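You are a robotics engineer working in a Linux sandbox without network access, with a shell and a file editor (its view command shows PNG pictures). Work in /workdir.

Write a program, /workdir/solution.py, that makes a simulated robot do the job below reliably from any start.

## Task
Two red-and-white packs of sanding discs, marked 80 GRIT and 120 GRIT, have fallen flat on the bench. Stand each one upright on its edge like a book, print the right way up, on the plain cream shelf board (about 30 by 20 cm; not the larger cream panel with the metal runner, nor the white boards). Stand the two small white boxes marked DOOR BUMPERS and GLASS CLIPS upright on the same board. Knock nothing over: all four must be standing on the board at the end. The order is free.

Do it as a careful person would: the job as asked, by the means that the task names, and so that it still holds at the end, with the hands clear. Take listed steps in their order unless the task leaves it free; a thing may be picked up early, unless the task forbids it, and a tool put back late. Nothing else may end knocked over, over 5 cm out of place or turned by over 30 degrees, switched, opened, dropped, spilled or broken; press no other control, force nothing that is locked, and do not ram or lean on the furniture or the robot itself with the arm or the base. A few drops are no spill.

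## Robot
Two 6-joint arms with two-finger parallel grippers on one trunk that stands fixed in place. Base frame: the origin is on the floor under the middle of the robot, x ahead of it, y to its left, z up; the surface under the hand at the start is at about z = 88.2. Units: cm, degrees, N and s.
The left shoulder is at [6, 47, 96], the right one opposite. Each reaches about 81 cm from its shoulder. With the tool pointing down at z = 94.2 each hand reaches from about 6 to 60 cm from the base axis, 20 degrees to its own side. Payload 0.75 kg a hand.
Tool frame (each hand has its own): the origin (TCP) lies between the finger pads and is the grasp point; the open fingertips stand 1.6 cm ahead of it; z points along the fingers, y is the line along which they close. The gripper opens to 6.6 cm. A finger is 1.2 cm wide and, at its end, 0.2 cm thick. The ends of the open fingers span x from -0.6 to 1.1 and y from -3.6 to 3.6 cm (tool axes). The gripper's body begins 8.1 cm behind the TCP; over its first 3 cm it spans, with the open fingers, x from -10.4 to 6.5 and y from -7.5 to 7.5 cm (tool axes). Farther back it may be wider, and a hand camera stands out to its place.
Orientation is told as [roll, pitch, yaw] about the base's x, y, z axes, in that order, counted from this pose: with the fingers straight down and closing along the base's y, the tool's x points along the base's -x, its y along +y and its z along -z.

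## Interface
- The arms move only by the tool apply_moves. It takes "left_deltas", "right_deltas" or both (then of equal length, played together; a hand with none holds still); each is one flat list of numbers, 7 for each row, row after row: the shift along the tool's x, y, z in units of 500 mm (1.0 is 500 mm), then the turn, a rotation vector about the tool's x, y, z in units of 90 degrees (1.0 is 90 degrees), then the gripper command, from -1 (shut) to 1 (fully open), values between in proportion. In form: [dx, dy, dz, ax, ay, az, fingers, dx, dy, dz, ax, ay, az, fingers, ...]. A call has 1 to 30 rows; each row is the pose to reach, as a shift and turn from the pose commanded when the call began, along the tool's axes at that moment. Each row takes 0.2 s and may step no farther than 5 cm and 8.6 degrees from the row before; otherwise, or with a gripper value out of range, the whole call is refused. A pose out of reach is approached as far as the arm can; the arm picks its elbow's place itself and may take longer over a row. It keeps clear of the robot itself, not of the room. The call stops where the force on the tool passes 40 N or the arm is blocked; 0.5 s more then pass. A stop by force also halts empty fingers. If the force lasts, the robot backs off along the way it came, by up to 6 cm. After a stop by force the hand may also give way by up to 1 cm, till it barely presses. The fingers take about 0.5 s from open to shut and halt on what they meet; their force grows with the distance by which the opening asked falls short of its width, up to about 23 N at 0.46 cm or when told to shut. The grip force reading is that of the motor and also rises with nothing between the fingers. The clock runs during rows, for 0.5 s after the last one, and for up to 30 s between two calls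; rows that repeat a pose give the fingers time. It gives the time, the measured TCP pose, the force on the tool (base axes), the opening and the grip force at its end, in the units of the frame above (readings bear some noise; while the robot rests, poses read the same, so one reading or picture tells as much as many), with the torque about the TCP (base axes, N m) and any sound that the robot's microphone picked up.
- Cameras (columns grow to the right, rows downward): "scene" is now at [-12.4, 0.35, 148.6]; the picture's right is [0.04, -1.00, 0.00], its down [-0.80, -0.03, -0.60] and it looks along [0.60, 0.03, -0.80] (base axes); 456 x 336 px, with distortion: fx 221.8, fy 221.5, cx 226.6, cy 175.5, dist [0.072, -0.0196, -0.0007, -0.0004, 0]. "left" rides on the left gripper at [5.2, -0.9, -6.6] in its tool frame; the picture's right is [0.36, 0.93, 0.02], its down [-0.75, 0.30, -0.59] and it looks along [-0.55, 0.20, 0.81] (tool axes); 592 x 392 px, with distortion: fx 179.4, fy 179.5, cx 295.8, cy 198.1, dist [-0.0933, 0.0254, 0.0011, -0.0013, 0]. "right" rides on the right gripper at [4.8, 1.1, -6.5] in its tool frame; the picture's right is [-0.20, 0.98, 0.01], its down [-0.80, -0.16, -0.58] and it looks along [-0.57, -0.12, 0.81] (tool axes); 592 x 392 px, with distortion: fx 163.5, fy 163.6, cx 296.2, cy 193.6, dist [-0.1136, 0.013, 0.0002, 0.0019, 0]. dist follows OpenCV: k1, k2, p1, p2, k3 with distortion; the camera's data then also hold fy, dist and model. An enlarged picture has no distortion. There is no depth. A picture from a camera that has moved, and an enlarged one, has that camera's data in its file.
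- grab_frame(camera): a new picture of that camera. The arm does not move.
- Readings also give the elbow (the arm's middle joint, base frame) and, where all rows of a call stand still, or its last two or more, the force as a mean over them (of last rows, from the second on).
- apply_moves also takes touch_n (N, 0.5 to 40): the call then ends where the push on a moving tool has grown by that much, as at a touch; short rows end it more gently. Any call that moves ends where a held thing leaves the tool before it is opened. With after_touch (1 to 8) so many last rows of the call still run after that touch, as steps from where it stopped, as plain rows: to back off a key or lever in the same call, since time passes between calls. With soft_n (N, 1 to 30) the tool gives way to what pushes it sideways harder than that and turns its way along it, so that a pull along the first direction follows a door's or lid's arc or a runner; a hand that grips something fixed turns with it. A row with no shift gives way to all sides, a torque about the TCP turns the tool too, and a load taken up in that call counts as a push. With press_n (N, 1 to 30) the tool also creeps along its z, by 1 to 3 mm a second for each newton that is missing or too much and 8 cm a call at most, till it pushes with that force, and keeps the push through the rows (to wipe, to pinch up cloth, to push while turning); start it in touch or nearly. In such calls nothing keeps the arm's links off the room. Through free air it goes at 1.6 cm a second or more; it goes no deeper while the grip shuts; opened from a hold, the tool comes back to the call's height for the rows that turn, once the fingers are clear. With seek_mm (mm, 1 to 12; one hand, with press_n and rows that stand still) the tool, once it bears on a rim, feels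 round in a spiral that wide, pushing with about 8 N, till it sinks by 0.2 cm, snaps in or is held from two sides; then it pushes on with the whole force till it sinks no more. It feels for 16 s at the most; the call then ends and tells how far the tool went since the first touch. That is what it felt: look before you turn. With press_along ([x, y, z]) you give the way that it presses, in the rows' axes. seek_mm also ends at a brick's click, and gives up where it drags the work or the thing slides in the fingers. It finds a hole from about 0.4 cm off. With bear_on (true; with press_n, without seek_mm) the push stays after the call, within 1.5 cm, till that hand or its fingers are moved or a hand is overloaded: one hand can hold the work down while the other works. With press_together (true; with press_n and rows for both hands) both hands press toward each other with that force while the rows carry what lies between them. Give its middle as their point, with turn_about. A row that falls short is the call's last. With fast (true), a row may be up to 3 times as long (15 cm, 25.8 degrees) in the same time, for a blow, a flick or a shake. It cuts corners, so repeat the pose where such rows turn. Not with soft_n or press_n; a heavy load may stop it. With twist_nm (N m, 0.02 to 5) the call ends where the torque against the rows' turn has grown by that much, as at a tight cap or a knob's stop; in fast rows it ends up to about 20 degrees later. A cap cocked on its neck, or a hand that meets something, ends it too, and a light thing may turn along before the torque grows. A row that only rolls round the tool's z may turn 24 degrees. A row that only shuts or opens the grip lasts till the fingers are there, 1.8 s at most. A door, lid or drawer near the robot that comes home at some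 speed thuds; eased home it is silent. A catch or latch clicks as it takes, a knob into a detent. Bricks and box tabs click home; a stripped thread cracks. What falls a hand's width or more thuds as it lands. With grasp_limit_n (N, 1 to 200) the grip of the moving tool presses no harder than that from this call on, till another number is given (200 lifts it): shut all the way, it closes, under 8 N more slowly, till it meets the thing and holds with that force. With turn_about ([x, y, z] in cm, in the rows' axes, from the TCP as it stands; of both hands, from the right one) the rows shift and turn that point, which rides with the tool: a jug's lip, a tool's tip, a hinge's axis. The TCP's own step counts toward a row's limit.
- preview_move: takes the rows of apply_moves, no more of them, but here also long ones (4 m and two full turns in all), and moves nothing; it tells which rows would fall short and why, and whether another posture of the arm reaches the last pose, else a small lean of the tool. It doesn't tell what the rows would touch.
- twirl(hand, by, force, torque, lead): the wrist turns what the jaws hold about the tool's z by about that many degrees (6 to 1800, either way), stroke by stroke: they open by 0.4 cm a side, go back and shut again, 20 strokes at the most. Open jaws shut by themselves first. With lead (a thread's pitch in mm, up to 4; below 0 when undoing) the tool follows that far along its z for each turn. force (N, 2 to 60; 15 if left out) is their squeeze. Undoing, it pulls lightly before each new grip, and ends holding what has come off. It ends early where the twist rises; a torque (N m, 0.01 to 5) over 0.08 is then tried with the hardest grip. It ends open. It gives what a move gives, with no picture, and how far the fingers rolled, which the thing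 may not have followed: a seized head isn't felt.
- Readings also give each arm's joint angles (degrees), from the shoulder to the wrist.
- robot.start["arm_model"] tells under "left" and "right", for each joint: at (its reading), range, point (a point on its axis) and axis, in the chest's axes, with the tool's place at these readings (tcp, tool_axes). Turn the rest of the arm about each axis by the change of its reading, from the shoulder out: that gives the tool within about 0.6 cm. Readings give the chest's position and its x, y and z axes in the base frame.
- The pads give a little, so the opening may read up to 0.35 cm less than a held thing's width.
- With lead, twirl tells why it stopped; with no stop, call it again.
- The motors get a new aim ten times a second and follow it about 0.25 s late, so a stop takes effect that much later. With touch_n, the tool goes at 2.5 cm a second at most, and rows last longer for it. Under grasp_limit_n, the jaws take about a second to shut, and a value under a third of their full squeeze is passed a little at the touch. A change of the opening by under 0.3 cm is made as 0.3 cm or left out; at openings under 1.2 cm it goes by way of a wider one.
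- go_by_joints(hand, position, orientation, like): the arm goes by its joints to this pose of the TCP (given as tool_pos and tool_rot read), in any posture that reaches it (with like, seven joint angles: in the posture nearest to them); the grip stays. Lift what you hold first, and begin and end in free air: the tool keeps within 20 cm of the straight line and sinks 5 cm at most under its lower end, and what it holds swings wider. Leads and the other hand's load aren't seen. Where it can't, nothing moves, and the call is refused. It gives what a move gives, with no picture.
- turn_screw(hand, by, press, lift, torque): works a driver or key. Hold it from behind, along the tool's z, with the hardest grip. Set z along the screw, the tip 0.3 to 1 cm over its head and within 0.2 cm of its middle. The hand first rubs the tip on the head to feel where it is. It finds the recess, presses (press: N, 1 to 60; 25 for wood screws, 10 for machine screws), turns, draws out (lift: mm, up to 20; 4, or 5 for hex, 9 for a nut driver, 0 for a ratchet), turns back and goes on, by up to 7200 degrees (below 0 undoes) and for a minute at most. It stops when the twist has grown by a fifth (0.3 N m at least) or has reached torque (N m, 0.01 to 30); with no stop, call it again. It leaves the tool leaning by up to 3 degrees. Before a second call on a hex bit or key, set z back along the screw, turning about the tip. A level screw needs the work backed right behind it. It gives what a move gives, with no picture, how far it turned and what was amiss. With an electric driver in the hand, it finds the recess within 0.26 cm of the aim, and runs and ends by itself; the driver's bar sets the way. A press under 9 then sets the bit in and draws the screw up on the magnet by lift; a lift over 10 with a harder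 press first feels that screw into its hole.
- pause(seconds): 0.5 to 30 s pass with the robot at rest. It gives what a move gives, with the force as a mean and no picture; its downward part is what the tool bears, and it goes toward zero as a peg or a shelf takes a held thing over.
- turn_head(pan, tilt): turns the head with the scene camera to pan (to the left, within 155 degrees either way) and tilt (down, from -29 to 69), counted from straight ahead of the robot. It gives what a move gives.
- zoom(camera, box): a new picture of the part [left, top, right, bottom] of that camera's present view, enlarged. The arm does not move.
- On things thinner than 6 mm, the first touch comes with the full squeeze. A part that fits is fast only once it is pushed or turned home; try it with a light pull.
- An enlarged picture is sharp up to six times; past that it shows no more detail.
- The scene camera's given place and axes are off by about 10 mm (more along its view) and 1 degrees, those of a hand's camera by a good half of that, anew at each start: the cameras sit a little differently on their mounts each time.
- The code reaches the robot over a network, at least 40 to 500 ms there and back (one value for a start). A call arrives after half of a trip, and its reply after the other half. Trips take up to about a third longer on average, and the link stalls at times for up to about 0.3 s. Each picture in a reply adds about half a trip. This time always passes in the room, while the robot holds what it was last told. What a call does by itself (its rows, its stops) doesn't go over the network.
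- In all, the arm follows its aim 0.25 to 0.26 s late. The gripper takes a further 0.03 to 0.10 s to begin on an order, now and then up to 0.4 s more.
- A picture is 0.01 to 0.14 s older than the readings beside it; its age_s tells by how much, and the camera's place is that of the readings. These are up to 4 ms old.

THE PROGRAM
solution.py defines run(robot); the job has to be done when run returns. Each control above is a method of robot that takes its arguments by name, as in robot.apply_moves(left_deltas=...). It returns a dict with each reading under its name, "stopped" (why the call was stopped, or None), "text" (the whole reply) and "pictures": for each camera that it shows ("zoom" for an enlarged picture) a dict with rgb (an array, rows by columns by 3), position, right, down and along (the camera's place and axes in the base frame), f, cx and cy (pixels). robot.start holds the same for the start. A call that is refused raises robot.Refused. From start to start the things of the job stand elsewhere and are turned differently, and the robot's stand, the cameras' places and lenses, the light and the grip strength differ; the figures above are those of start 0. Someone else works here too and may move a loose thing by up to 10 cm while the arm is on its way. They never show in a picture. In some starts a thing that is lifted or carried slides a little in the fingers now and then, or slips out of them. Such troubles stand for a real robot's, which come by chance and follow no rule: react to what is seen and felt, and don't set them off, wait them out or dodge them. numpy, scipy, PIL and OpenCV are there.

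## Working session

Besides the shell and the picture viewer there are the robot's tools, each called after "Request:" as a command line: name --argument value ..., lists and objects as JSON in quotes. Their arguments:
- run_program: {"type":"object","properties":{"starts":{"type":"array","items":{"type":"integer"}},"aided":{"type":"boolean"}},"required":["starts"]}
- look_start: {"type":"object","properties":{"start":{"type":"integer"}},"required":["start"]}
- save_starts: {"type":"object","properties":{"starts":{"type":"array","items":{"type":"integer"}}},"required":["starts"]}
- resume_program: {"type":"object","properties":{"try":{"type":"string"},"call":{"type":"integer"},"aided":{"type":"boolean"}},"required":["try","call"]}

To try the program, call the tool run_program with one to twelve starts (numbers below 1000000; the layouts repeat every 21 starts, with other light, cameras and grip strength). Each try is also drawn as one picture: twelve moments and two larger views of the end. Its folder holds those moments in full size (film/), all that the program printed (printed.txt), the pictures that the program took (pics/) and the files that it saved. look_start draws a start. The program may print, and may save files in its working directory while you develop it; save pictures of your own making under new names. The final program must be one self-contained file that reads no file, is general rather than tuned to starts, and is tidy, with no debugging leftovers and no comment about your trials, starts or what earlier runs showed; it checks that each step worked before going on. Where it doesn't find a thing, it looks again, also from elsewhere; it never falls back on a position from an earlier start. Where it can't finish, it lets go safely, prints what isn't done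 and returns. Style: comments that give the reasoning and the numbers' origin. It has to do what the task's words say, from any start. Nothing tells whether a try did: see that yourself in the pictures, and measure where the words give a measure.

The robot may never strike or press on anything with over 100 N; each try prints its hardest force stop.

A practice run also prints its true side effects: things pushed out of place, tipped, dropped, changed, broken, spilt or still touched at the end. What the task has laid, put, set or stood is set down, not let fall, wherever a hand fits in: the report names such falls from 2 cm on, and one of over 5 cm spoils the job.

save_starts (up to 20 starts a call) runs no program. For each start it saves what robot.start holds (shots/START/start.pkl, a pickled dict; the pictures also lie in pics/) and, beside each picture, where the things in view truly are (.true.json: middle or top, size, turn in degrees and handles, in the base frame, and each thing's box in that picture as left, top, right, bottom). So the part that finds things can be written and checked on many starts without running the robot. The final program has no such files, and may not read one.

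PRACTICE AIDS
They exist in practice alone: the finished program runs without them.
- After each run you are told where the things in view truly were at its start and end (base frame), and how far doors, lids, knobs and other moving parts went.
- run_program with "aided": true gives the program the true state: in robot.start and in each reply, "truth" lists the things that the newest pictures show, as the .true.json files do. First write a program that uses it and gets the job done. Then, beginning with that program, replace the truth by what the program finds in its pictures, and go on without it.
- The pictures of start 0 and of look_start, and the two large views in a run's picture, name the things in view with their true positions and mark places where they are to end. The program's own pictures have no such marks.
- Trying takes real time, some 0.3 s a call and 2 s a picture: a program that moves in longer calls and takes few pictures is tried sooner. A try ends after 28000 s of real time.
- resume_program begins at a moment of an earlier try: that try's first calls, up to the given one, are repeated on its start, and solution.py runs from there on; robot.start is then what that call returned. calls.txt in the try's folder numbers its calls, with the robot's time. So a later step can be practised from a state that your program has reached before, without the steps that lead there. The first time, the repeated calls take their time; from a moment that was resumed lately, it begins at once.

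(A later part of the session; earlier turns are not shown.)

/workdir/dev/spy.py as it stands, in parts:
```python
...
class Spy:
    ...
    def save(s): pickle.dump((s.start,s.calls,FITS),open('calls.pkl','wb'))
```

View /workdir/runs/034_start2145/film.png

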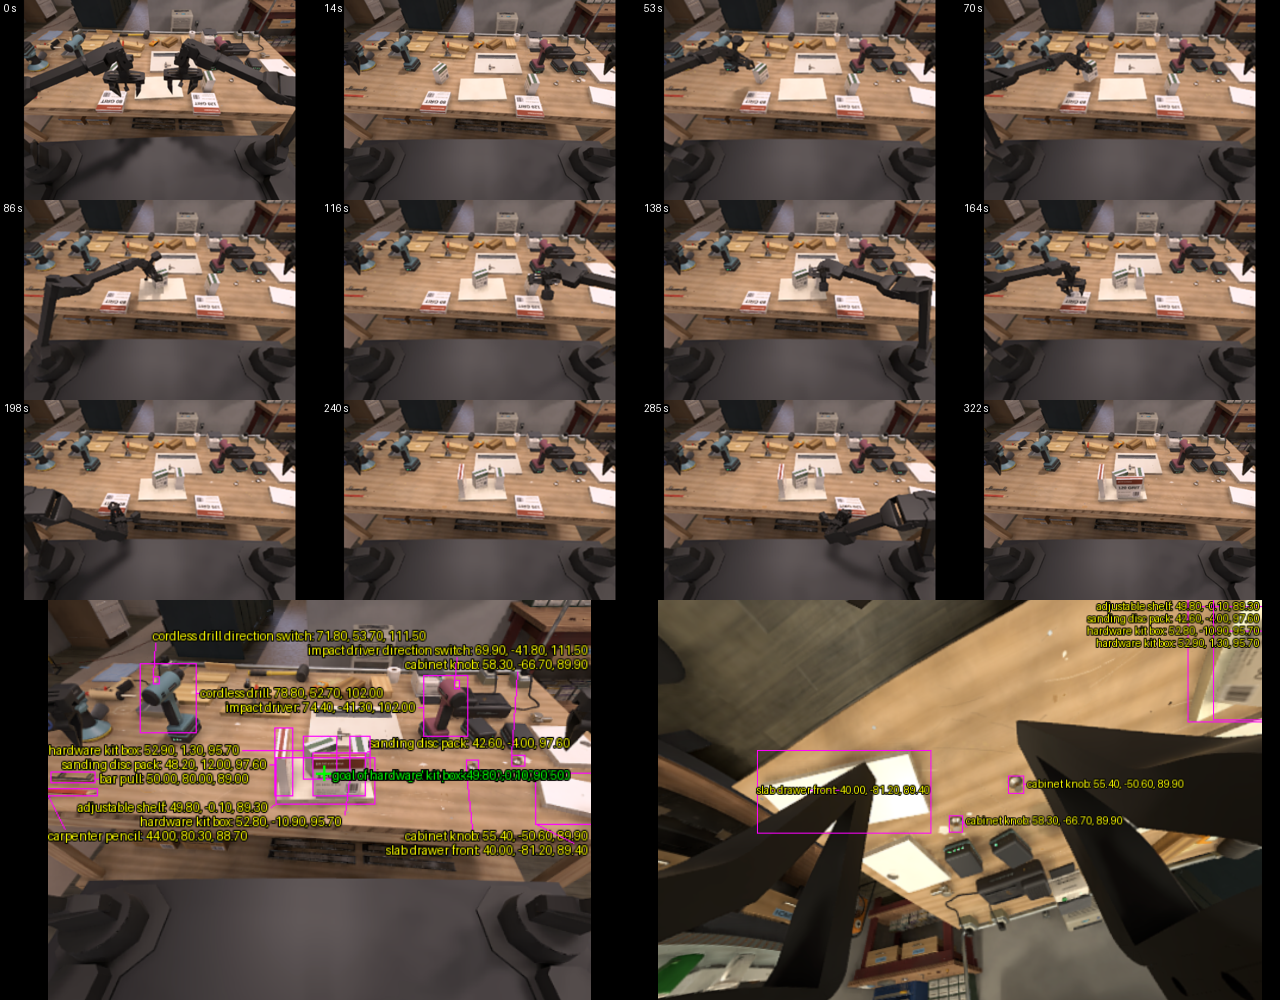

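Request:
run_program --starts '[2154,2155,2156,2157,2158,2159,2160,2161,2162]' --aided false

```text
start 2154: the program ran to its end; ended at 381 s after 215 calls; force stops 0; side effects: none; picture: runs/035_start2154/film.png
truly, at the start (base frame, cm): sanding disc pack middle [29.6, 18.1, 89.3], turned -80.0 degrees; adjustable shelf middle [36.2, -7.6, 88.7], turned 91.0 degrees; sanding disc pack middle [29.3, -36.8, 89.3], turned -90.0 degrees; hardware kit box middle [44.6, -38.3, 93.5], turned -38.0 degrees; hardware kit box middle [63.5, 10.7, 93.5], turned -19.0 degrees; hinge mounting plate middle [66.0, -12.9, 89.9], slid to -0.0 (shut 0.0, open 1.2)
truly, at the end (base frame, cm): sanding disc pack middle [34.2, 4.5, 97.1], turned 1.0 degrees; adjustable shelf middle [36.2, -7.6, 88.7], turned 91.0 degrees; sanding disc pack middle [29.2, -13.6, 97.1], turned -90.0 degrees; hardware kit box middle [38.7, -16.9, 95.3], turned 1.0 degrees; hardware kit box middle [40.3, -4.9, 95.3], turned -89.0 degrees; cordless drill direction switch middle [59.9, 46.5, 110.9], turned to -25.0 degrees (shut -25.0, open 25.0); carpenter pencil middle [29.0, 71.7, 88.2], turned -97.0 degrees; impact driver direction switch middle [64.6, -48.8, 110.9], turned to -25.0 degrees (shut -25.0, open 25.0); cordless drill middle [67.0, 46.1, 101.5], turned -4.0 degrees; bar pull middle [37.7, 75.2, 88.4], turned -63.0 degrees; cabinet knob middle [53.6, -62.8, 89.3], turned -70.0 degrees; impact driver middle [69.1, -48.0, 101.5], turned 10.0 degrees; cabinet knob middle [53.3, -74.1, 89.3], turned -87.0 degrees; battery pack middle [62.5, 46.4, 90.3], turned -4.0 degrees; battery pack middle [59.3, 81.2, 102.8], turned -170.0 degrees; slab drawer front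 middle [38.8, -85.5, 88.8], turned -79.0 degrees
truly, parts that move: hinge mounting plate slides from 0 (shut) to 12 (open) mm: -0 at the start, -0 to -0 on the way, -0 at the end; cordless drill direction switch turns from -25 (shut) to 25 (open) degrees: -25 at the start, -25 to -25 on the way, -25 at the end; cordless drill trigger slides from 0 (shut) to 8 (open) mm: -0 at the start, -0 to -0 on the way, -0 at the end; impact driver direction switch turns from -25 (shut) to 25 (open) degrees: -25 at the start, -25 to -25 on the way, -25 at the end; impact driver trigger slides from 0 (shut) to 8 (open) mm: -0 at the start, -0 to -0 on the way, -0 at the end; toggle clamp lever turns from 0 (shut) to 80 (open) degrees: 80 at the start, 80 to 80 on the way, 80 at the end; left runner screw slides from 0 (shut) to 12 (open) mm: 12 at the start, 12 to 12 on the way, 12 at the end; front hinge plate screw slides from 0 (shut) to 12 (open) mm: 0 at the start, 0 to 0 on the way, 0 at the end
Done: both packs and both boxes stand upright on the board.

start 2155: the program ran to its end; ended at 306 s after 207 calls; force stops 0; side effects: none; picture: runs/035_start2155/film.png
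truly, at the start (base frame, cm): sanding disc pack middle [27.9, 22.7, 90.2], turned -86.0 degrees; adjustable shelf middle [34.4, -2.2, 89.5], turned 91.0 degrees; sanding disc pack middle [31.6, -31.2, 90.2], turned -86.0 degrees; hardware kit box middle [46.0, -31.8, 94.2], turned 158.0 degrees; hardware kit box middle [67.5, 14.4, 94.2], turned 2.0 degrees; hinge mounting plate middle [63.0, -5.6, 90.7], slid to -0.0 (shut 0.0, open 1.2)
truly, at the end (base frame, cm): sanding disc pack middle [28.4, 0.2, 98.0], turned 91.0 degrees; adjustable shelf middle [34.4, -2.2, 89.5], turned 91.0 degrees; sanding disc pack middle [33.0, -14.2, 98.0], turned 1.0 degrees; hardware kit box middle [39.0, -3.3, 96.0], turned -90.0 degrees; hardware kit box middle [37.9, 8.1, 96.0], turned 1.0 degrees; cordless drill direction switch middle [57.0, 53.8, 111.7], turned to -25.0 degrees (shut -25.0, open 25.0); cordless drill middle [64.1, 53.8, 102.3], turned 0.0 degrees; bar pull middle [36.5, 73.8, 89.2], turned -102.0 degrees; cabinet knob middle [54.2, -52.4, 90.1], turned -106.0 degrees; battery pack middle [59.6, 53.8, 91.1], turned 0.0 degrees; impact driver direction switch middle [67.6, -41.0, 111.7], turned to -25.0 degrees (shut -25.0, open 25.0); slab drawer front middle [41.5, -80.6, 89.6], turned -90.0 degrees; carpenter pencil middle [23.9, 80.6, 89.0], turned -80.0 degrees; cabinet knob middle [61.4, -63.5, 90.1], turned -47.0 degrees; impact driver middle [72.0, -39.9, 102.3], turned 14.0 degrees
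truly, parts that move: hinge mounting plate slides from 0 (shut) to 12 (open) mm: -0 at the start, -0 to -0 on the way, -0 at the end; cordless drill direction switch turns from -25 (shut) to 25 (open) degrees: -25 at the start, -25 to -25 on the way, -25 at the end; sander switch turns from -25 (shut) to 25 (open) degrees: -25 at the start, -25 to -25 on the way, -25 at the end; impact driver direction switch turns from -25 (shut) to 25 (open) degrees: -25 at the start, -25 to -25 on the way, -25 at the end; cordless drill trigger slides from 0 (shut) to 8 (open) mm: -0 at the start, -0 to -0 on the way, -0 at the end; toggle clamp lever turns from 0 (shut) to 80 (open) degrees: 80 at the start, 80 to 80 on the way, 80 at the end; drawer runner rail slides from 0 (shut) to 12 (open) mm: -0 at the start, -0 to -0 on the way, -0 at the end; front hinge plate screw slides from 0 (shut) to 12 (open) mm: 0 at the start, 0 to 0 on the way, 0 at the end
Done: both packs and both boxes stand upright on the board.

start 2156: the program ran to its end; ended at 305 s after 216 calls; force stops 0; side effects: none; picture: runs/035_start2156/film.png
truly, at the start (base frame, cm): sanding disc pack middle [31.4, 18.6, 89.5], turned -79.0 degrees; adjustable shelf middle [39.7, -9.6, 88.8], turned 179.0 degrees; sanding disc pack middle [26.1, -35.1, 89.5], turned -94.0 degrees; hardware kit box middle [46.6, -33.9, 93.3], turned 38.0 degrees; hardware kit box middle [47.4, 11.0, 93.3], turned -38.0 degrees; impact driver middle [65.6, -50.6, 101.6], turned 6.0 degrees; impact driver trigger middle [65.3, -50.7, 102.7], slid to -0.0 (shut 0.0, open 0.8); battery pack middle [63.7, -50.8, 90.4], turned 6.0 degrees; hinge mounting plate middle [63.3, -16.0, 90.1], slid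 to -0.0 (shut 0.0, open 1.2); cabinet side panel middle [70.5, -22.0, 88.8], turned -98.0 degrees; cabinet knob middle [52.5, -67.2, 89.4], turned -72.0 degrees; cabinet knob middle [43.8, -70.8, 89.4], turned -72.0 degrees; drawer runner rail middle [77.7, -22.9, 90.0], slid to -0.0 (shut 0.0, open 1.2); battery pack middle [64.2, -68.5, 90.4], turned -25.0 degrees
truly, at the end (base frame, cm): 
truly, parts that move: impact driver trigger slides from 0 (shut) to 8 (open) mm: -0 at the start, -0 to -0 on the way, -0 at the end; hinge mounting plate slides from 0 (shut) to 12 (open) mm: -0 at the start, -0 to -0 on the way, -0 at the end; drawer runner rail slides from 0 (shut) to 12 (open) mm: -0 at the start, -0 to -0 on the way, -0 at the end; impact driver direction switch turns from -25 (shut) to 25 (open) degrees: -25 at the start, -25 to -25 on the way, -25 at the end; cordless drill direction switch turns from -25 (shut) to 25 (open) degrees: -25 at the start, -25 to -25 on the way, -25 at the end; cordless drill trigger slides from 0 (shut) to 8 (open) mm: -0 at the start, -0 to -0 on the way, -0 at the end; toggle clamp lever turns from 0 (shut) to 80 (open) degrees: 80 at the start, 80 to 80 on the way, 80 at the end; front hinge plate screw slides from 0 (shut) to 12 (open) mm: 0 at the start, 0 to 0 on the way, 0 at the end
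Done: both packs and both boxes stand upright on the board.

start 2157: the program ran to its end; ended at 293 s after 210 calls; force stops 0; side effects: none; picture: runs/035_start2157/film.png
truly, at the start (base frame, cm): sanding disc pack middle [38.7, 31.1, 88.7], turned -85.0 degrees; adjustable shelf middle [54.0, 5.9, 88.2], turned -85.0 degrees; sanding disc pack middle [43.5, -22.7, 88.7], turned -85.0 degrees; hardware kit box middle [64.7, -26.5, 93.3], turned 5.0 degrees; hardware kit box middle [60.5, 31.1, 93.3], turned -83.0 degrees
truly, at the end (base frame, cm): sanding disc pack middle [51.6, 16.5, 95.7], turned -175.0 degrees; adjustable shelf middle [54.0, 5.9, 88.2], turned -85.0 degrees; sanding disc pack middle [48.6, -0.5, 95.7], turned -85.0 degrees; hardware kit box middle [58.6, -4.2, 95.1], turned 6.0 degrees; hardware kit box middle [58.9, 7.4, 95.1], turned -84.0 degrees; cordless drill direction switch middle [68.1, 61.9, 110.4], turned to -25.0 degrees (shut -25.0, open 25.0); slab drawer front middle [53.2, -72.9, 88.3], turned -85.0 degrees; cordless drill middle [75.2, 62.0, 101.0], turned 1.0 degrees; carpenter pencil middle [36.6, 84.1, 87.7], turned 95.0 degrees; bar pull middle [42.6, 84.6, 87.8], turned -85.0 degrees
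truly, parts that move: cordless drill direction switch turns from -25 (shut) to 25 (open) degrees: -25 at the start, -25 to -25 on the way, -25 at the end; cordless drill trigger slides from 0 (shut) to 8 (open) mm: -0 at the start, -0 to -0 on the way, -0 at the end; impact driver direction switch turns from -25 (shut) to 25 (open) degrees: -25 at the start, -25 to -25 on the way, -25 at the end; hinge mounting plate slides from 0 (shut) to 12 (open) mm: -0 at the start, -0 to -0 on the way, -0 at the end; right runner screw slides from 0 (shut) to 12 (open) mm: 0 at the start, 0 to 0 on the way, 0 at the end; front hinge plate screw slides from 0 (shut) to 12 (open) mm: 0 at the start, 0 to 0 on the way, 0 at the end; back hinge plate screw slides from 0 (shut) to 12 (open) mm: 0 at the start, 0 to 0 on the way, 0 at the end; drawer runner rail slides from 0 (shut) to 12 (open) mm: -0 at the start, -0 to -0 on the way, -0 at the end
Done: both packs and both boxes stand upright on the board.

start 2158: the program ran to its end; ended at 362 s after 222 calls; force stops 0; side effects: none; picture: runs/035_start2158/film.png
truly, at the start (base frame, cm): sanding disc pack middle [30.6, 32.6, 88.9], turned -85.0 degrees; adjustable shelf middle [47.1, 6.6, 88.4], turned -88.0 degrees; sanding disc pack middle [35.1, -21.2, 88.9], turned -85.0 degrees; hardware kit box middle [56.9, -25.8, 92.5], turned 133.0 degrees; hardware kit box middle [51.5, 32.4, 92.5], turned 130.0 degrees; hinge mounting plate middle [67.6, 0.2, 89.6], slid to -0.0 (shut 0.0, open 1.2)
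truly, at the end (base frame, cm): sanding disc pack middle [46.5, 17.2, 95.9], turned -177.0 degrees; adjustable shelf middle [47.1, 6.6, 88.4], turned -88.0 degrees; sanding disc pack middle [40.7, 0.1, 95.9], turned -89.0 degrees; hardware kit box middle [50.8, -4.2, 94.3], turned -179.0 degrees; hardware kit box middle [51.6, 6.8, 94.3], turned 93.0 degrees; cordless drill direction switch middle [60.2, 63.3, 110.5], turned to -25.0 degrees (shut -25.0, open 25.0); cordless drill middle [67.3, 63.3, 101.1], turned 1.0 degrees; slab drawer front middle [45.1, -71.7, 88.4], turned -90.0 degrees; battery pack middle [62.8, 63.3, 90.0], turned 1.0 degrees; bar pull middle [34.8, 86.1, 88.0], turned -85.0 degrees; cabinet knob middle [65.2, -45.8, 88.8], turned -133.0 degrees
truly, parts that move: hinge mounting plate slides from 0 (shut) to 12 (open) mm: -0 at the start, -0 to -0 on the way, -0 at the end; impact driver direction switch turns from -25 (shut) to 25 (open) degrees: -25 at the start, -25 to -25 on the way, -25 at the end; impact driver trigger slides from 0 (shut) to 8 (open) mm: -0 at the start, -0 to -0 on the way, -0 at the end; cordless drill direction switch turns from -25 (shut) to 25 (open) degrees: -25 at the start, -25 to -25 on the way, -25 at the end; front hinge plate screw slides from 0 (shut) to 12 (open) mm: 0 at the start, 0 to 0 on the way, 0 at the end; back hinge plate screw slides from 0 (shut) to 12 (open) mm: 0 at the start, 0 to 0 on the way, 0 at the end; right runner screw slides from 0 (shut) to 12 (open) mm: 0 at the start, 0 to 0 on the way, 0 at the end; drawer runner rail slides from 0 (shut) to 12 (open) mm: -0 at the start, -0 to -0 on the way, -0 at the end
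Done: both packs and both boxes stand upright on the board.

start 2159: the program ran to its end; ended at 299 s after 213 calls; force stops 0; side effects: none; picture: runs/035_start2159/film.png
truly, at the start (base frame, cm): sanding disc pack middle [33.8, 32.7, 89.7], turned -87.0 degrees; adjustable shelf middle [43.5, 4.8, 89.1], turned 100.0 degrees; sanding disc pack middle [36.5, -21.2, 89.7], turned -87.0 degrees; hardware kit box middle [64.2, 21.7, 93.3], turned 117.0 degrees; hardware kit box middle [56.8, -24.7, 93.3], turned -14.0 degrees
truly, at the end (base frame, cm): sanding disc pack middle [41.3, 14.9, 96.5], turned -171.0 degrees; adjustable shelf middle [43.5, 4.8, 89.1], turned 100.0 degrees; sanding disc pack middle [44.2, -5.7, 96.5], turned 10.0 degrees; hardware kit box middle [49.2, 5.7, 95.1], turned 101.0 degrees; hardware kit box middle [38.9, 4.1, 95.1], turned 99.0 degrees; slab drawer front middle [48.6, -71.8, 89.1], turned -98.0 degrees; cordless drill middle [71.4, 62.2, 101.8], turned -1.0 degrees; carpenter pencil middle [33.7, 85.8, 88.5], turned -87.0 degrees; bar pull middle [39.7, 86.1, 88.7], turned -87.0 degrees; battery pack middle [66.9, 62.3, 90.7], turned -1.0 degrees; cabinet knob middle [66.9, -54.1, 89.6], turned -39.0 degrees
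truly, parts that move: cordless drill trigger slides from 0 (shut) to 8 (open) mm: -0 at the start, -0 to -0 on the way, -0 at the end; toggle clamp lever turns from 0 (shut) to 80 (open) degrees: 80 at the start, 80 to 80 on the way, 80 at the end; hinge mounting plate slides from 0 (shut) to 12 (open) mm: -0 at the start, -0 to -0 on the way, -0 at the end; drawer runner rail slides from 0 (shut) to 12 (open) mm: -0 at the start, -0 to -0 on the way, -0 at the end; right dowel slides from 0 (shut) to 14 (open) mm: -0 at the start, -0 to -0 on the way, -0 at the end; left runner screw slides from 0 (shut) to 12 (open) mm: 12 at the start, 12 to 12 on the way, 12 at the end; front hinge plate screw slides from 0 (shut) to 12 (open) mm: 0 at the start, 0 to 0 on the way, 0 at the end; back hinge plate screw slides from 0 (shut) to 12 (open) mm: 0 at the start, 0 to 0 on the way, 0 at the end
Done: both packs and both boxes stand upright on the board.

start 2160: the program ran to its end; ended at 335 s after 215 calls; force stops 0; side effects: none; picture: runs/035_start2160/film.png
truly, at the start (base frame, cm): sanding disc pack middle [31.4, 20.5, 90.4], turned -78.0 degrees; adjustable shelf middle [40.4, -8.5, 89.8], turned 94.0 degrees; sanding disc pack middle [26.4, -32.9, 90.4], turned -94.0 degrees; hardware kit box middle [45.4, -43.7, 94.4], turned 23.0 degrees; hardware kit box middle [56.3, 15.9, 94.4], turned -121.0 degrees; hinge mounting plate middle [64.1, -13.6, 91.0], slid to -0.0 (shut 0.0, open 1.2); impact driver middle [66.2, -48.2, 102.5], turned 6.0 degrees; impact driver trigger middle [65.9, -48.2, 103.6], slid to -0.0 (shut 0.0, open 0.8); cabinet knob middle [46.6, -58.6, 90.2], turned -132.0 degrees; battery pack middle [64.3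, -48.4, 91.4], turned 6.0 degrees; cabinet side panel middle [71.6, -19.3, 89.8], turned -96.0 degrees
truly, at the end (base frame, cm): sanding disc pack middle [34.0, -3.9, 97.5], turned -87.0 degrees; adjustable shelf middle [40.4, -8.5, 89.8], turned 94.0 degrees; sanding disc pack middle [39.9, -19.2, 97.5], turned 4.0 degrees; hardware kit box middle [45.1, -8.2, 96.2], turned 94.0 degrees; hardware kit box middle [43.1, 2.8, 96.2], turned -176.0 degrees; impact driver direction switch middle [61.7, -48.7, 111.9], turned to -25.0 degrees (shut -25.0, open 25.0); cabinet knob middle [46.6, -58.6, 90.2], turned -132.0 degrees; carpenter pencil middle [36.7, 73.6, 89.2], turned 86.0 degrees; impact driver middle [66.2, -48.2, 102.5], turned 6.0 degrees; bar pull middle [42.6, 73.2, 89.4], turned -94.0 degrees; cordless drill middle [71.3, 45.8, 102.5], turned -8.0 degrees; cabinet knob middle [52.6, -73.8, 90.2], turned -147.0 degrees; slab drawer front middle [32.0, -83.0, 89.8], turned -112.0 degrees; cordless drill trigger middle [68.5, 46.2, 103.6], slid to -0.0 (shut 0.0, open 0.8); battery pack middle [64.3, -48.4, 91.4], turned 6.0 degrees; battery pack middle [64.0, -66.6, 91.4], turned 1.0 degrees
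truly, parts that move: hinge mounting plate slides from 0 (shut) to 12 (open) mm: -0 at the start, -0 to -0 on the way, -0 at the end; impact driver trigger slides from 0 (shut) to 8 (open) mm: -0 at the start, -0 to -0 on the way, -0 at the end; cordless drill direction switch turns from -25 (shut) to 25 (open) degrees: -25 at the start, -25 to -25 on the way, -25 at the end; impact driver direction switch turns from -25 (shut) to 25 (open) degrees: -25 at the start, -25 to -25 on the way, -25 at the end; cordless drill trigger slides from 0 (shut) to 8 (open) mm: -0 at the start, -0 to -0 on the way, -0 at the end; toggle clamp lever turns from 0 (shut) to 80 (open) degrees: 80 at the start, 80 to 80 on the way, 80 at the end; drawer runner rail slides from 0 (shut) to 12 (open) mm: -0 at the start, -0 to -0 on the way, -0 at the end; right dowel slides from 0 (shut) to 14 (open) mm: -0 at the start, -0 to -0 on the way, -0 at the end
Done: both packs and both boxes stand upright on the board.

start 2161: the program ran to its end; ended at 311 s after 208 calls; force stops 0; side effects: none; picture: runs/035_start2161/film.png
truly, at the start (base frame, cm): sanding disc pack middle [26.7, 22.5, 89.4], turned -90.0 degrees; adjustable shelf middle [34.0, -2.0, 88.8], turned -2.0 degrees; sanding disc pack middle [26.3, -31.5, 89.4], turned -90.0 degrees; hardware kit box middle [42.9, -27.6, 93.5], turned 49.0 degrees; hardware kit box middle [46.7, 19.3, 93.5], turned 173.0 degrees; hinge mounting plate middle [62.7, -7.6, 90.1], slid to -0.0 (shut 0.0, open 1.2); impact driver middle [66.8, -43.4, 101.6], turned 10.0 degrees; cabinet side panel middle [70.5, -12.9, 88.8], turned -93.0 degrees; impact driver trigger middle [66.5, -43.5, 102.7], slid to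 -0.0 (shut 0.0, open 0.8)
truly, at the end (base frame, cm): sanding disc pack middle [29.5, 4.1, 96.9], turned 179.0 degrees; adjustable shelf middle [34.0, -2.0, 88.8], turned -2.0 degrees; sanding disc pack middle [37.1, -8.2, 96.9], turned -2.0 degrees; hardware kit box middle [23.1, -5.3, 95.3], turned 87.0 degrees; hardware kit box middle [43.5, 1.2, 95.3], turned 88.0 degrees; cordless drill direction switch middle [59.0, 51.3, 111.0], turned to -25.0 degrees (shut -25.0, open 25.0); cordless drill middle [66.1, 50.7, 101.6], turned -4.0 degrees; cabinet knob middle [48.7, -55.9, 89.4], turned -49.0 degrees; slab drawer front middle [35.4, -74.0, 88.9], turned -76.0 degrees; carpenter pencil middle [27.0, 74.1, 88.3], turned -96.0 degrees; impact driver middle [66.8, -43.4, 101.6], turned 10.0 degrees; cabinet knob middle [53.3, -69.5, 89.4], turned -144.0 degrees; bar pull middle [37.0, 80.1, 88.5], turned -79.0 degrees; battery pack middle [61.6, 51.1, 90.4], turned -4.0 degrees; battery pack middle [64.9, -43.7, 90.4], turned 10.0 degrees; battery pack middle [66.4, -61.4, 90.4], turned 25.0 degrees
truly, parts that move: hinge mounting plate slides from 0 (shut) to 12 (open) mm: -0 at the start, -0 to -0 on the way, -0 at the end; impact driver trigger slides from 0 (shut) to 8 (open) mm: -0 at the start, -0 to -0 on the way, -0 at the end; cordless drill direction switch turns from -25 (shut) to 25 (open) degrees: -25 at the start, -25 to -25 on the way, -25 at the end; impact driver direction switch turns from -25 (shut) to 25 (open) degrees: -25 at the start, -25 to -25 on the way, -25 at the end; cordless drill trigger slides from 0 (shut) to 8 (open) mm: -0 at the start, -0 to -0 on the way, -0 at the end; toggle clamp lever turns from 0 (shut) to 80 (open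) degrees: 80 at the start, 80 to 80 on the way, 80 at the end; front hinge plate screw slides from 0 (shut) to 12 (open) mm: 0 at the start, 0 to 0 on the way, 0 at the end; left runner screw slides from 0 (shut) to 12 (open) mm: 12 at the start, 12 to 12 on the way, 12 at the end
Done: both packs and both boxes stand upright on the board.

start 2162: the program ran to its end; ended at 351 s after 209 calls; force stops 0; side effects: none; picture: runs/035_start2162/film.png
truly, at the start (base frame, cm): sanding disc pack middle [26.3, 26.1, 89.9], turned -89.0 degrees; adjustable shelf middle [37.0, 1.5, 89.2], turned -83.0 degrees; sanding disc pack middle [26.9, -27.9, 89.9], turned -89.0 degrees; hardware kit box middle [41.6, -27.4, 93.7], turned -57.0 degrees; hardware kit box middle [51.0, 20.4, 93.7], turned -88.0 degrees; hinge mounting plate middle [62.3, -5.3, 90.4], slid to -0.0 (shut 0.0, open 1.2); impact driver direction switch middle [62.9, -40.3, 111.4], turned to -25.0 degrees (shut -25.0, open 25.0); impact driver middle [67.4, -39.4, 101.9], turned 11.0 degrees; impact driver trigger middle [67.1, -39.5, 103.1], slid to -0.0 (shut 0.0, open 0.8); cabinet side panel middle [69.5, -11.3, 89.2], turned -98.0 degrees
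truly, at the end (base frame, cm): sanding disc pack middle [35.5, 12.6, 97.4], turned -172.0 degrees; adjustable shelf middle [37.0, 1.5, 89.2], turned -83.0 degrees; sanding disc pack middle [37.0, -10.7, 97.4], turned -173.0 degrees; hardware kit box middle [32.2, -0.6, 95.5], turned -83.0 degrees; hardware kit box middle [43.0, 3.5, 95.5], turned -82.0 degrees; cordless drill direction switch middle [57.8, 55.1, 111.4], turned to -25.0 degrees (shut -25.0, open 25.0); cordless drill middle [64.9, 54.7, 101.9], turned -3.0 degrees; cabinet knob middle [49.9, -56.7, 89.7], turned -113.0 degrees; impact driver direction switch middle [62.9, -40.3, 111.4], turned to -25.0 degrees (shut -25.0, open 25.0); cabinet knob middle [50.6, -64.9, 89.7], turned -95.0 degrees; slab drawer front middle [35.3, -78.3, 89.3], turned -92.0 degrees; impact driver middle [67.4, -39.4, 101.9], turned 11.0 degrees; carpenter pencil middle [25.9, 79.6, 88.7], turned 96.0 degrees; battery pack middle [60.4, 54.9, 90.8], turned -3.0 degrees; bar pull middle [35.9, 80.6, 88.9], turned -86.0 degrees; battery pack middle [67.6, -56.9, 90.8], turned -29.0 degrees
truly, parts that move: hinge mounting plate slides from 0 (shut) to 12 (open) mm: -0 at the start, -0 to -0 on the way, -0 at the end; impact driver direction switch turns from -25 (shut) to 25 (open) degrees: -25 at the start, -25 to -25 on the way, -25 at the end; impact driver trigger slides from 0 (shut) to 8 (open) mm: -0 at the start, -0 to -0 on the way, -0 at the end; cordless drill direction switch turns from -25 (shut) to 25 (open) degrees: -25 at the start, -25 to -25 on the way, -25 at the end; cordless drill trigger slides from 0 (shut) to 8 (open) mm: -0 at the start, -0 to -0 on the way, -0 at the end; toggle clamp lever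 turns from 0 (shut) to 80 (open) degrees: 80 at the start, 80 to 80 on the way, 80 at the end; front hinge plate screw slides from 0 (shut) to 12 (open) mm: 0 at the start, 0 to 0 on the way, 0 at the end; right dowel slides from 0 (shut) to 14 (open) mm: -0 at the start, -0 to -0 on the way, -0 at the end
Done: both packs and both boxes stand upright on the board.
```

```bash
cd /workdir && python3 - <<'E'
import glob,re
from PIL import Image, ImageDraw
runs=sorted(glob.glob('runs/035_*'))
M=Image.new('RGB',(1800,1200))
for i,r in enumerate(runs):
    im=Image.open(sorted(glob.glob(r+'/film/*'))[-1]).convert('RGB'); w,h=im.size
    im=im.crop((int(w*.27),int(h*.27),int(w*.73),int(h*.27+w*.46*2/3))).resize((600,400),Image.LANCZOS)
    ImageDraw.Draw(im).text((5,5),r,fill='yellow'); M.paste(im,(600*(i%3),400*(i//3)))
M.save('v/out3.png')
# looks at a held carton in each round (2 is normal; more means the way was planned anew)
for r in sorted(glob.glob('runs/03[45]_*')):
    s=''.join({'apply_moves':'m','go_by_joints':'|','grab_frame':'G','zoom':'z','turn_head':'H'}[l.split()[-1]] for l in open(r+'/calls.txt') if l.strip())
    rounds=s.split('|')
    print(r[-4:], [len(re.findall('mGzz',x)) for x in rounds if 'mG' in x], 'head turns',s.count('H'))
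E
cmp solution.py final_034.py && cmp solution.py runs/035_start2162/solution.py && echo same
```

```text
2142 [2, 2, 0, 0, 2, 0, 2] head turns 2
2143 [2, 2, 0, 2, 0, 2] head turns 1
2144 [2, 2, 0, 2, 0, 2] head turns 1
2145 [0, 2, 2, 0, 2, 0, 2] head turns 1
2146 [2, 2, 0, 2, 0, 2] head turns 1
2147 [0, 2, 2, 0, 3, 0, 3] head turns 2
2148 [2, 1, 0, 0, 2, 0, 2] head turns 2
2149 [2, 2, 0, 2, 0, 0, 2] head turns 2
2150 [0, 2, 2, 0, 2, 0, 2] head turns 2
2151 [0, 2, 2, 0, 0, 2, 0, 2] head turns 3
2152 [2, 2, 0, 2, 0, 2] head turns 1
2153 [0, 2, 2, 0, 1, 0, 2] head turns 1
2154 [2, 2, 0, 2, 0, 2] head turns 1
2155 [2, 2, 0, 2, 0, 2] head turns 1
2156 [3, 2, 0, 2, 0, 2] head turns 1
2157 [2, 2, 0, 2, 0, 2] head turns 1
2158 [2, 2, 0, 2, 0, 2] head turns 1
2159 [2, 2, 0, 2, 0, 2] head turns 1
2160 [2, 2, 0, 2, 0, 3] head turns 1
2161 [2, 2, 0, 2, 0, 2] head turns 1
2162 [2, 2, 0, 2, 0, 2] head turns 1
same
```

View /workdir/v/out3.png

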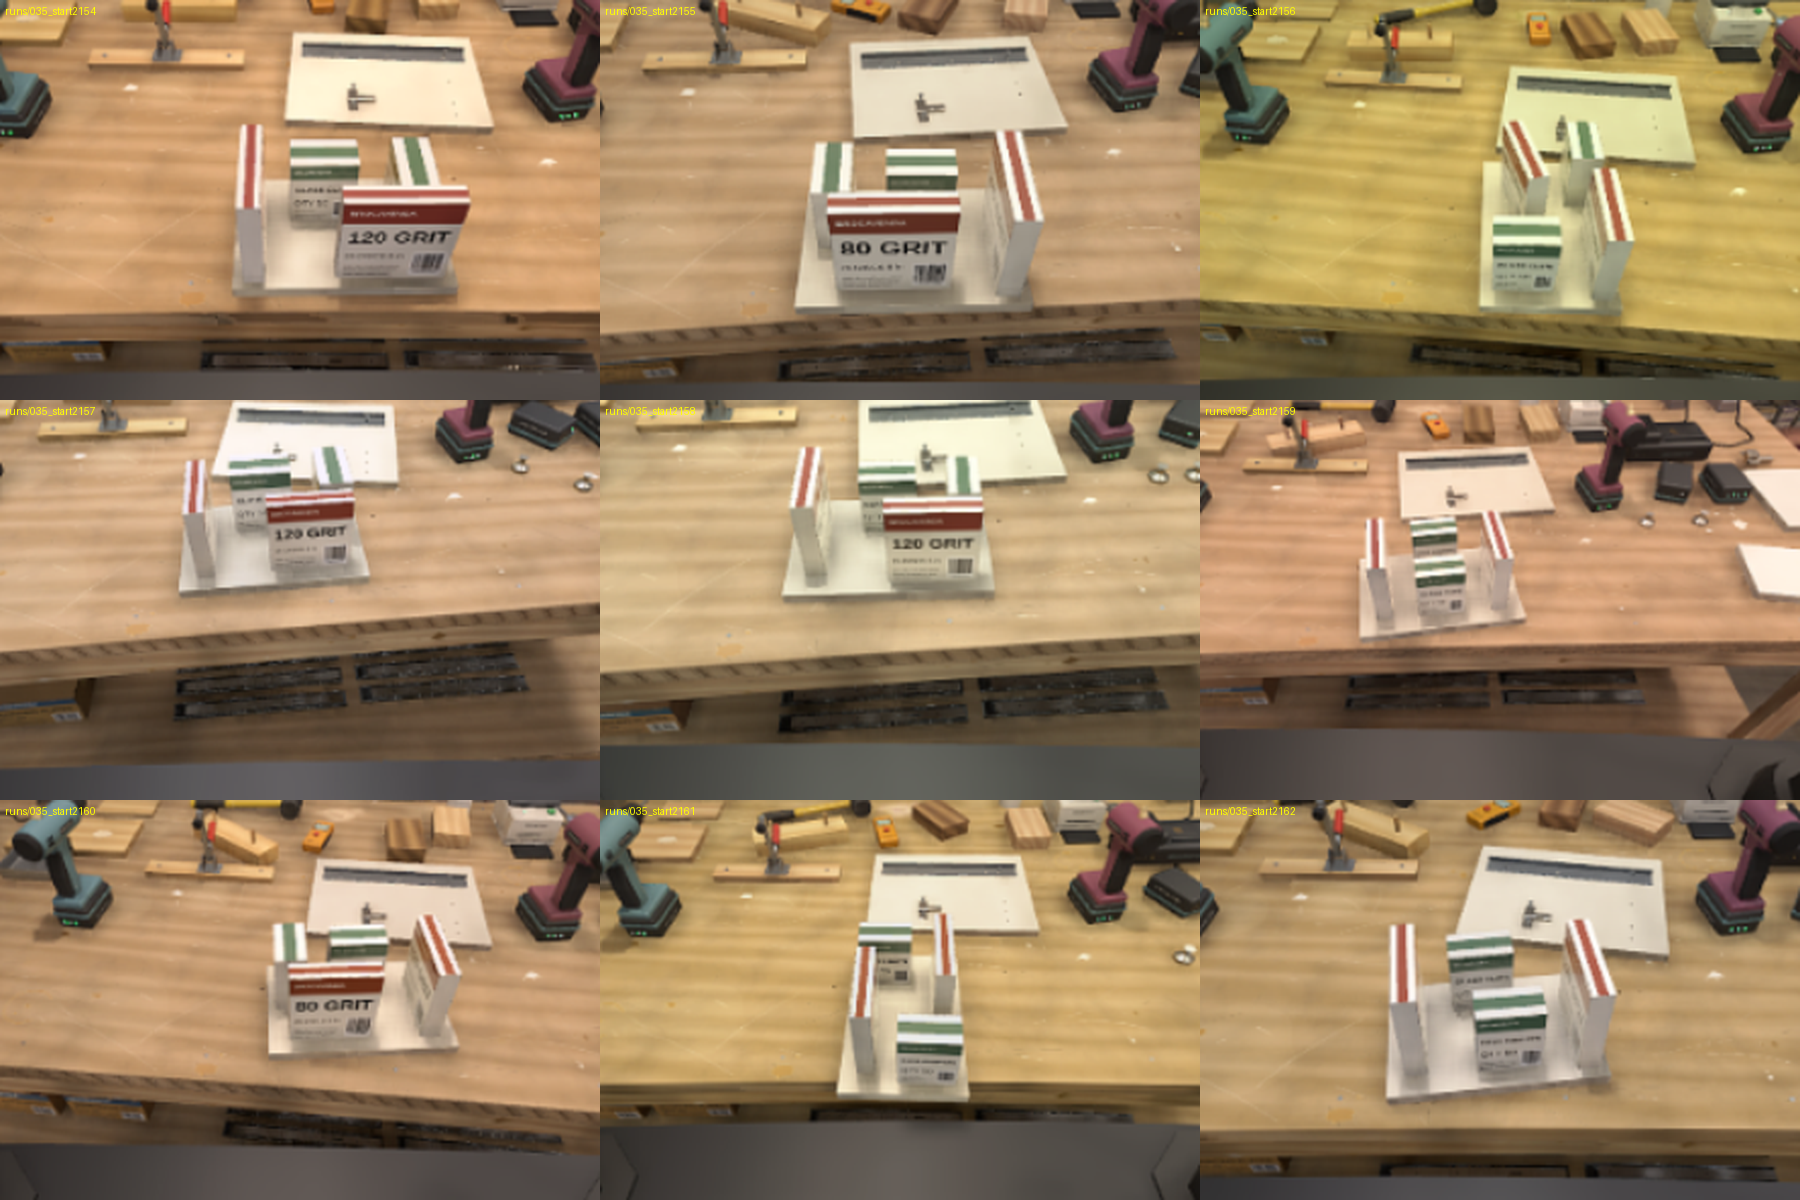

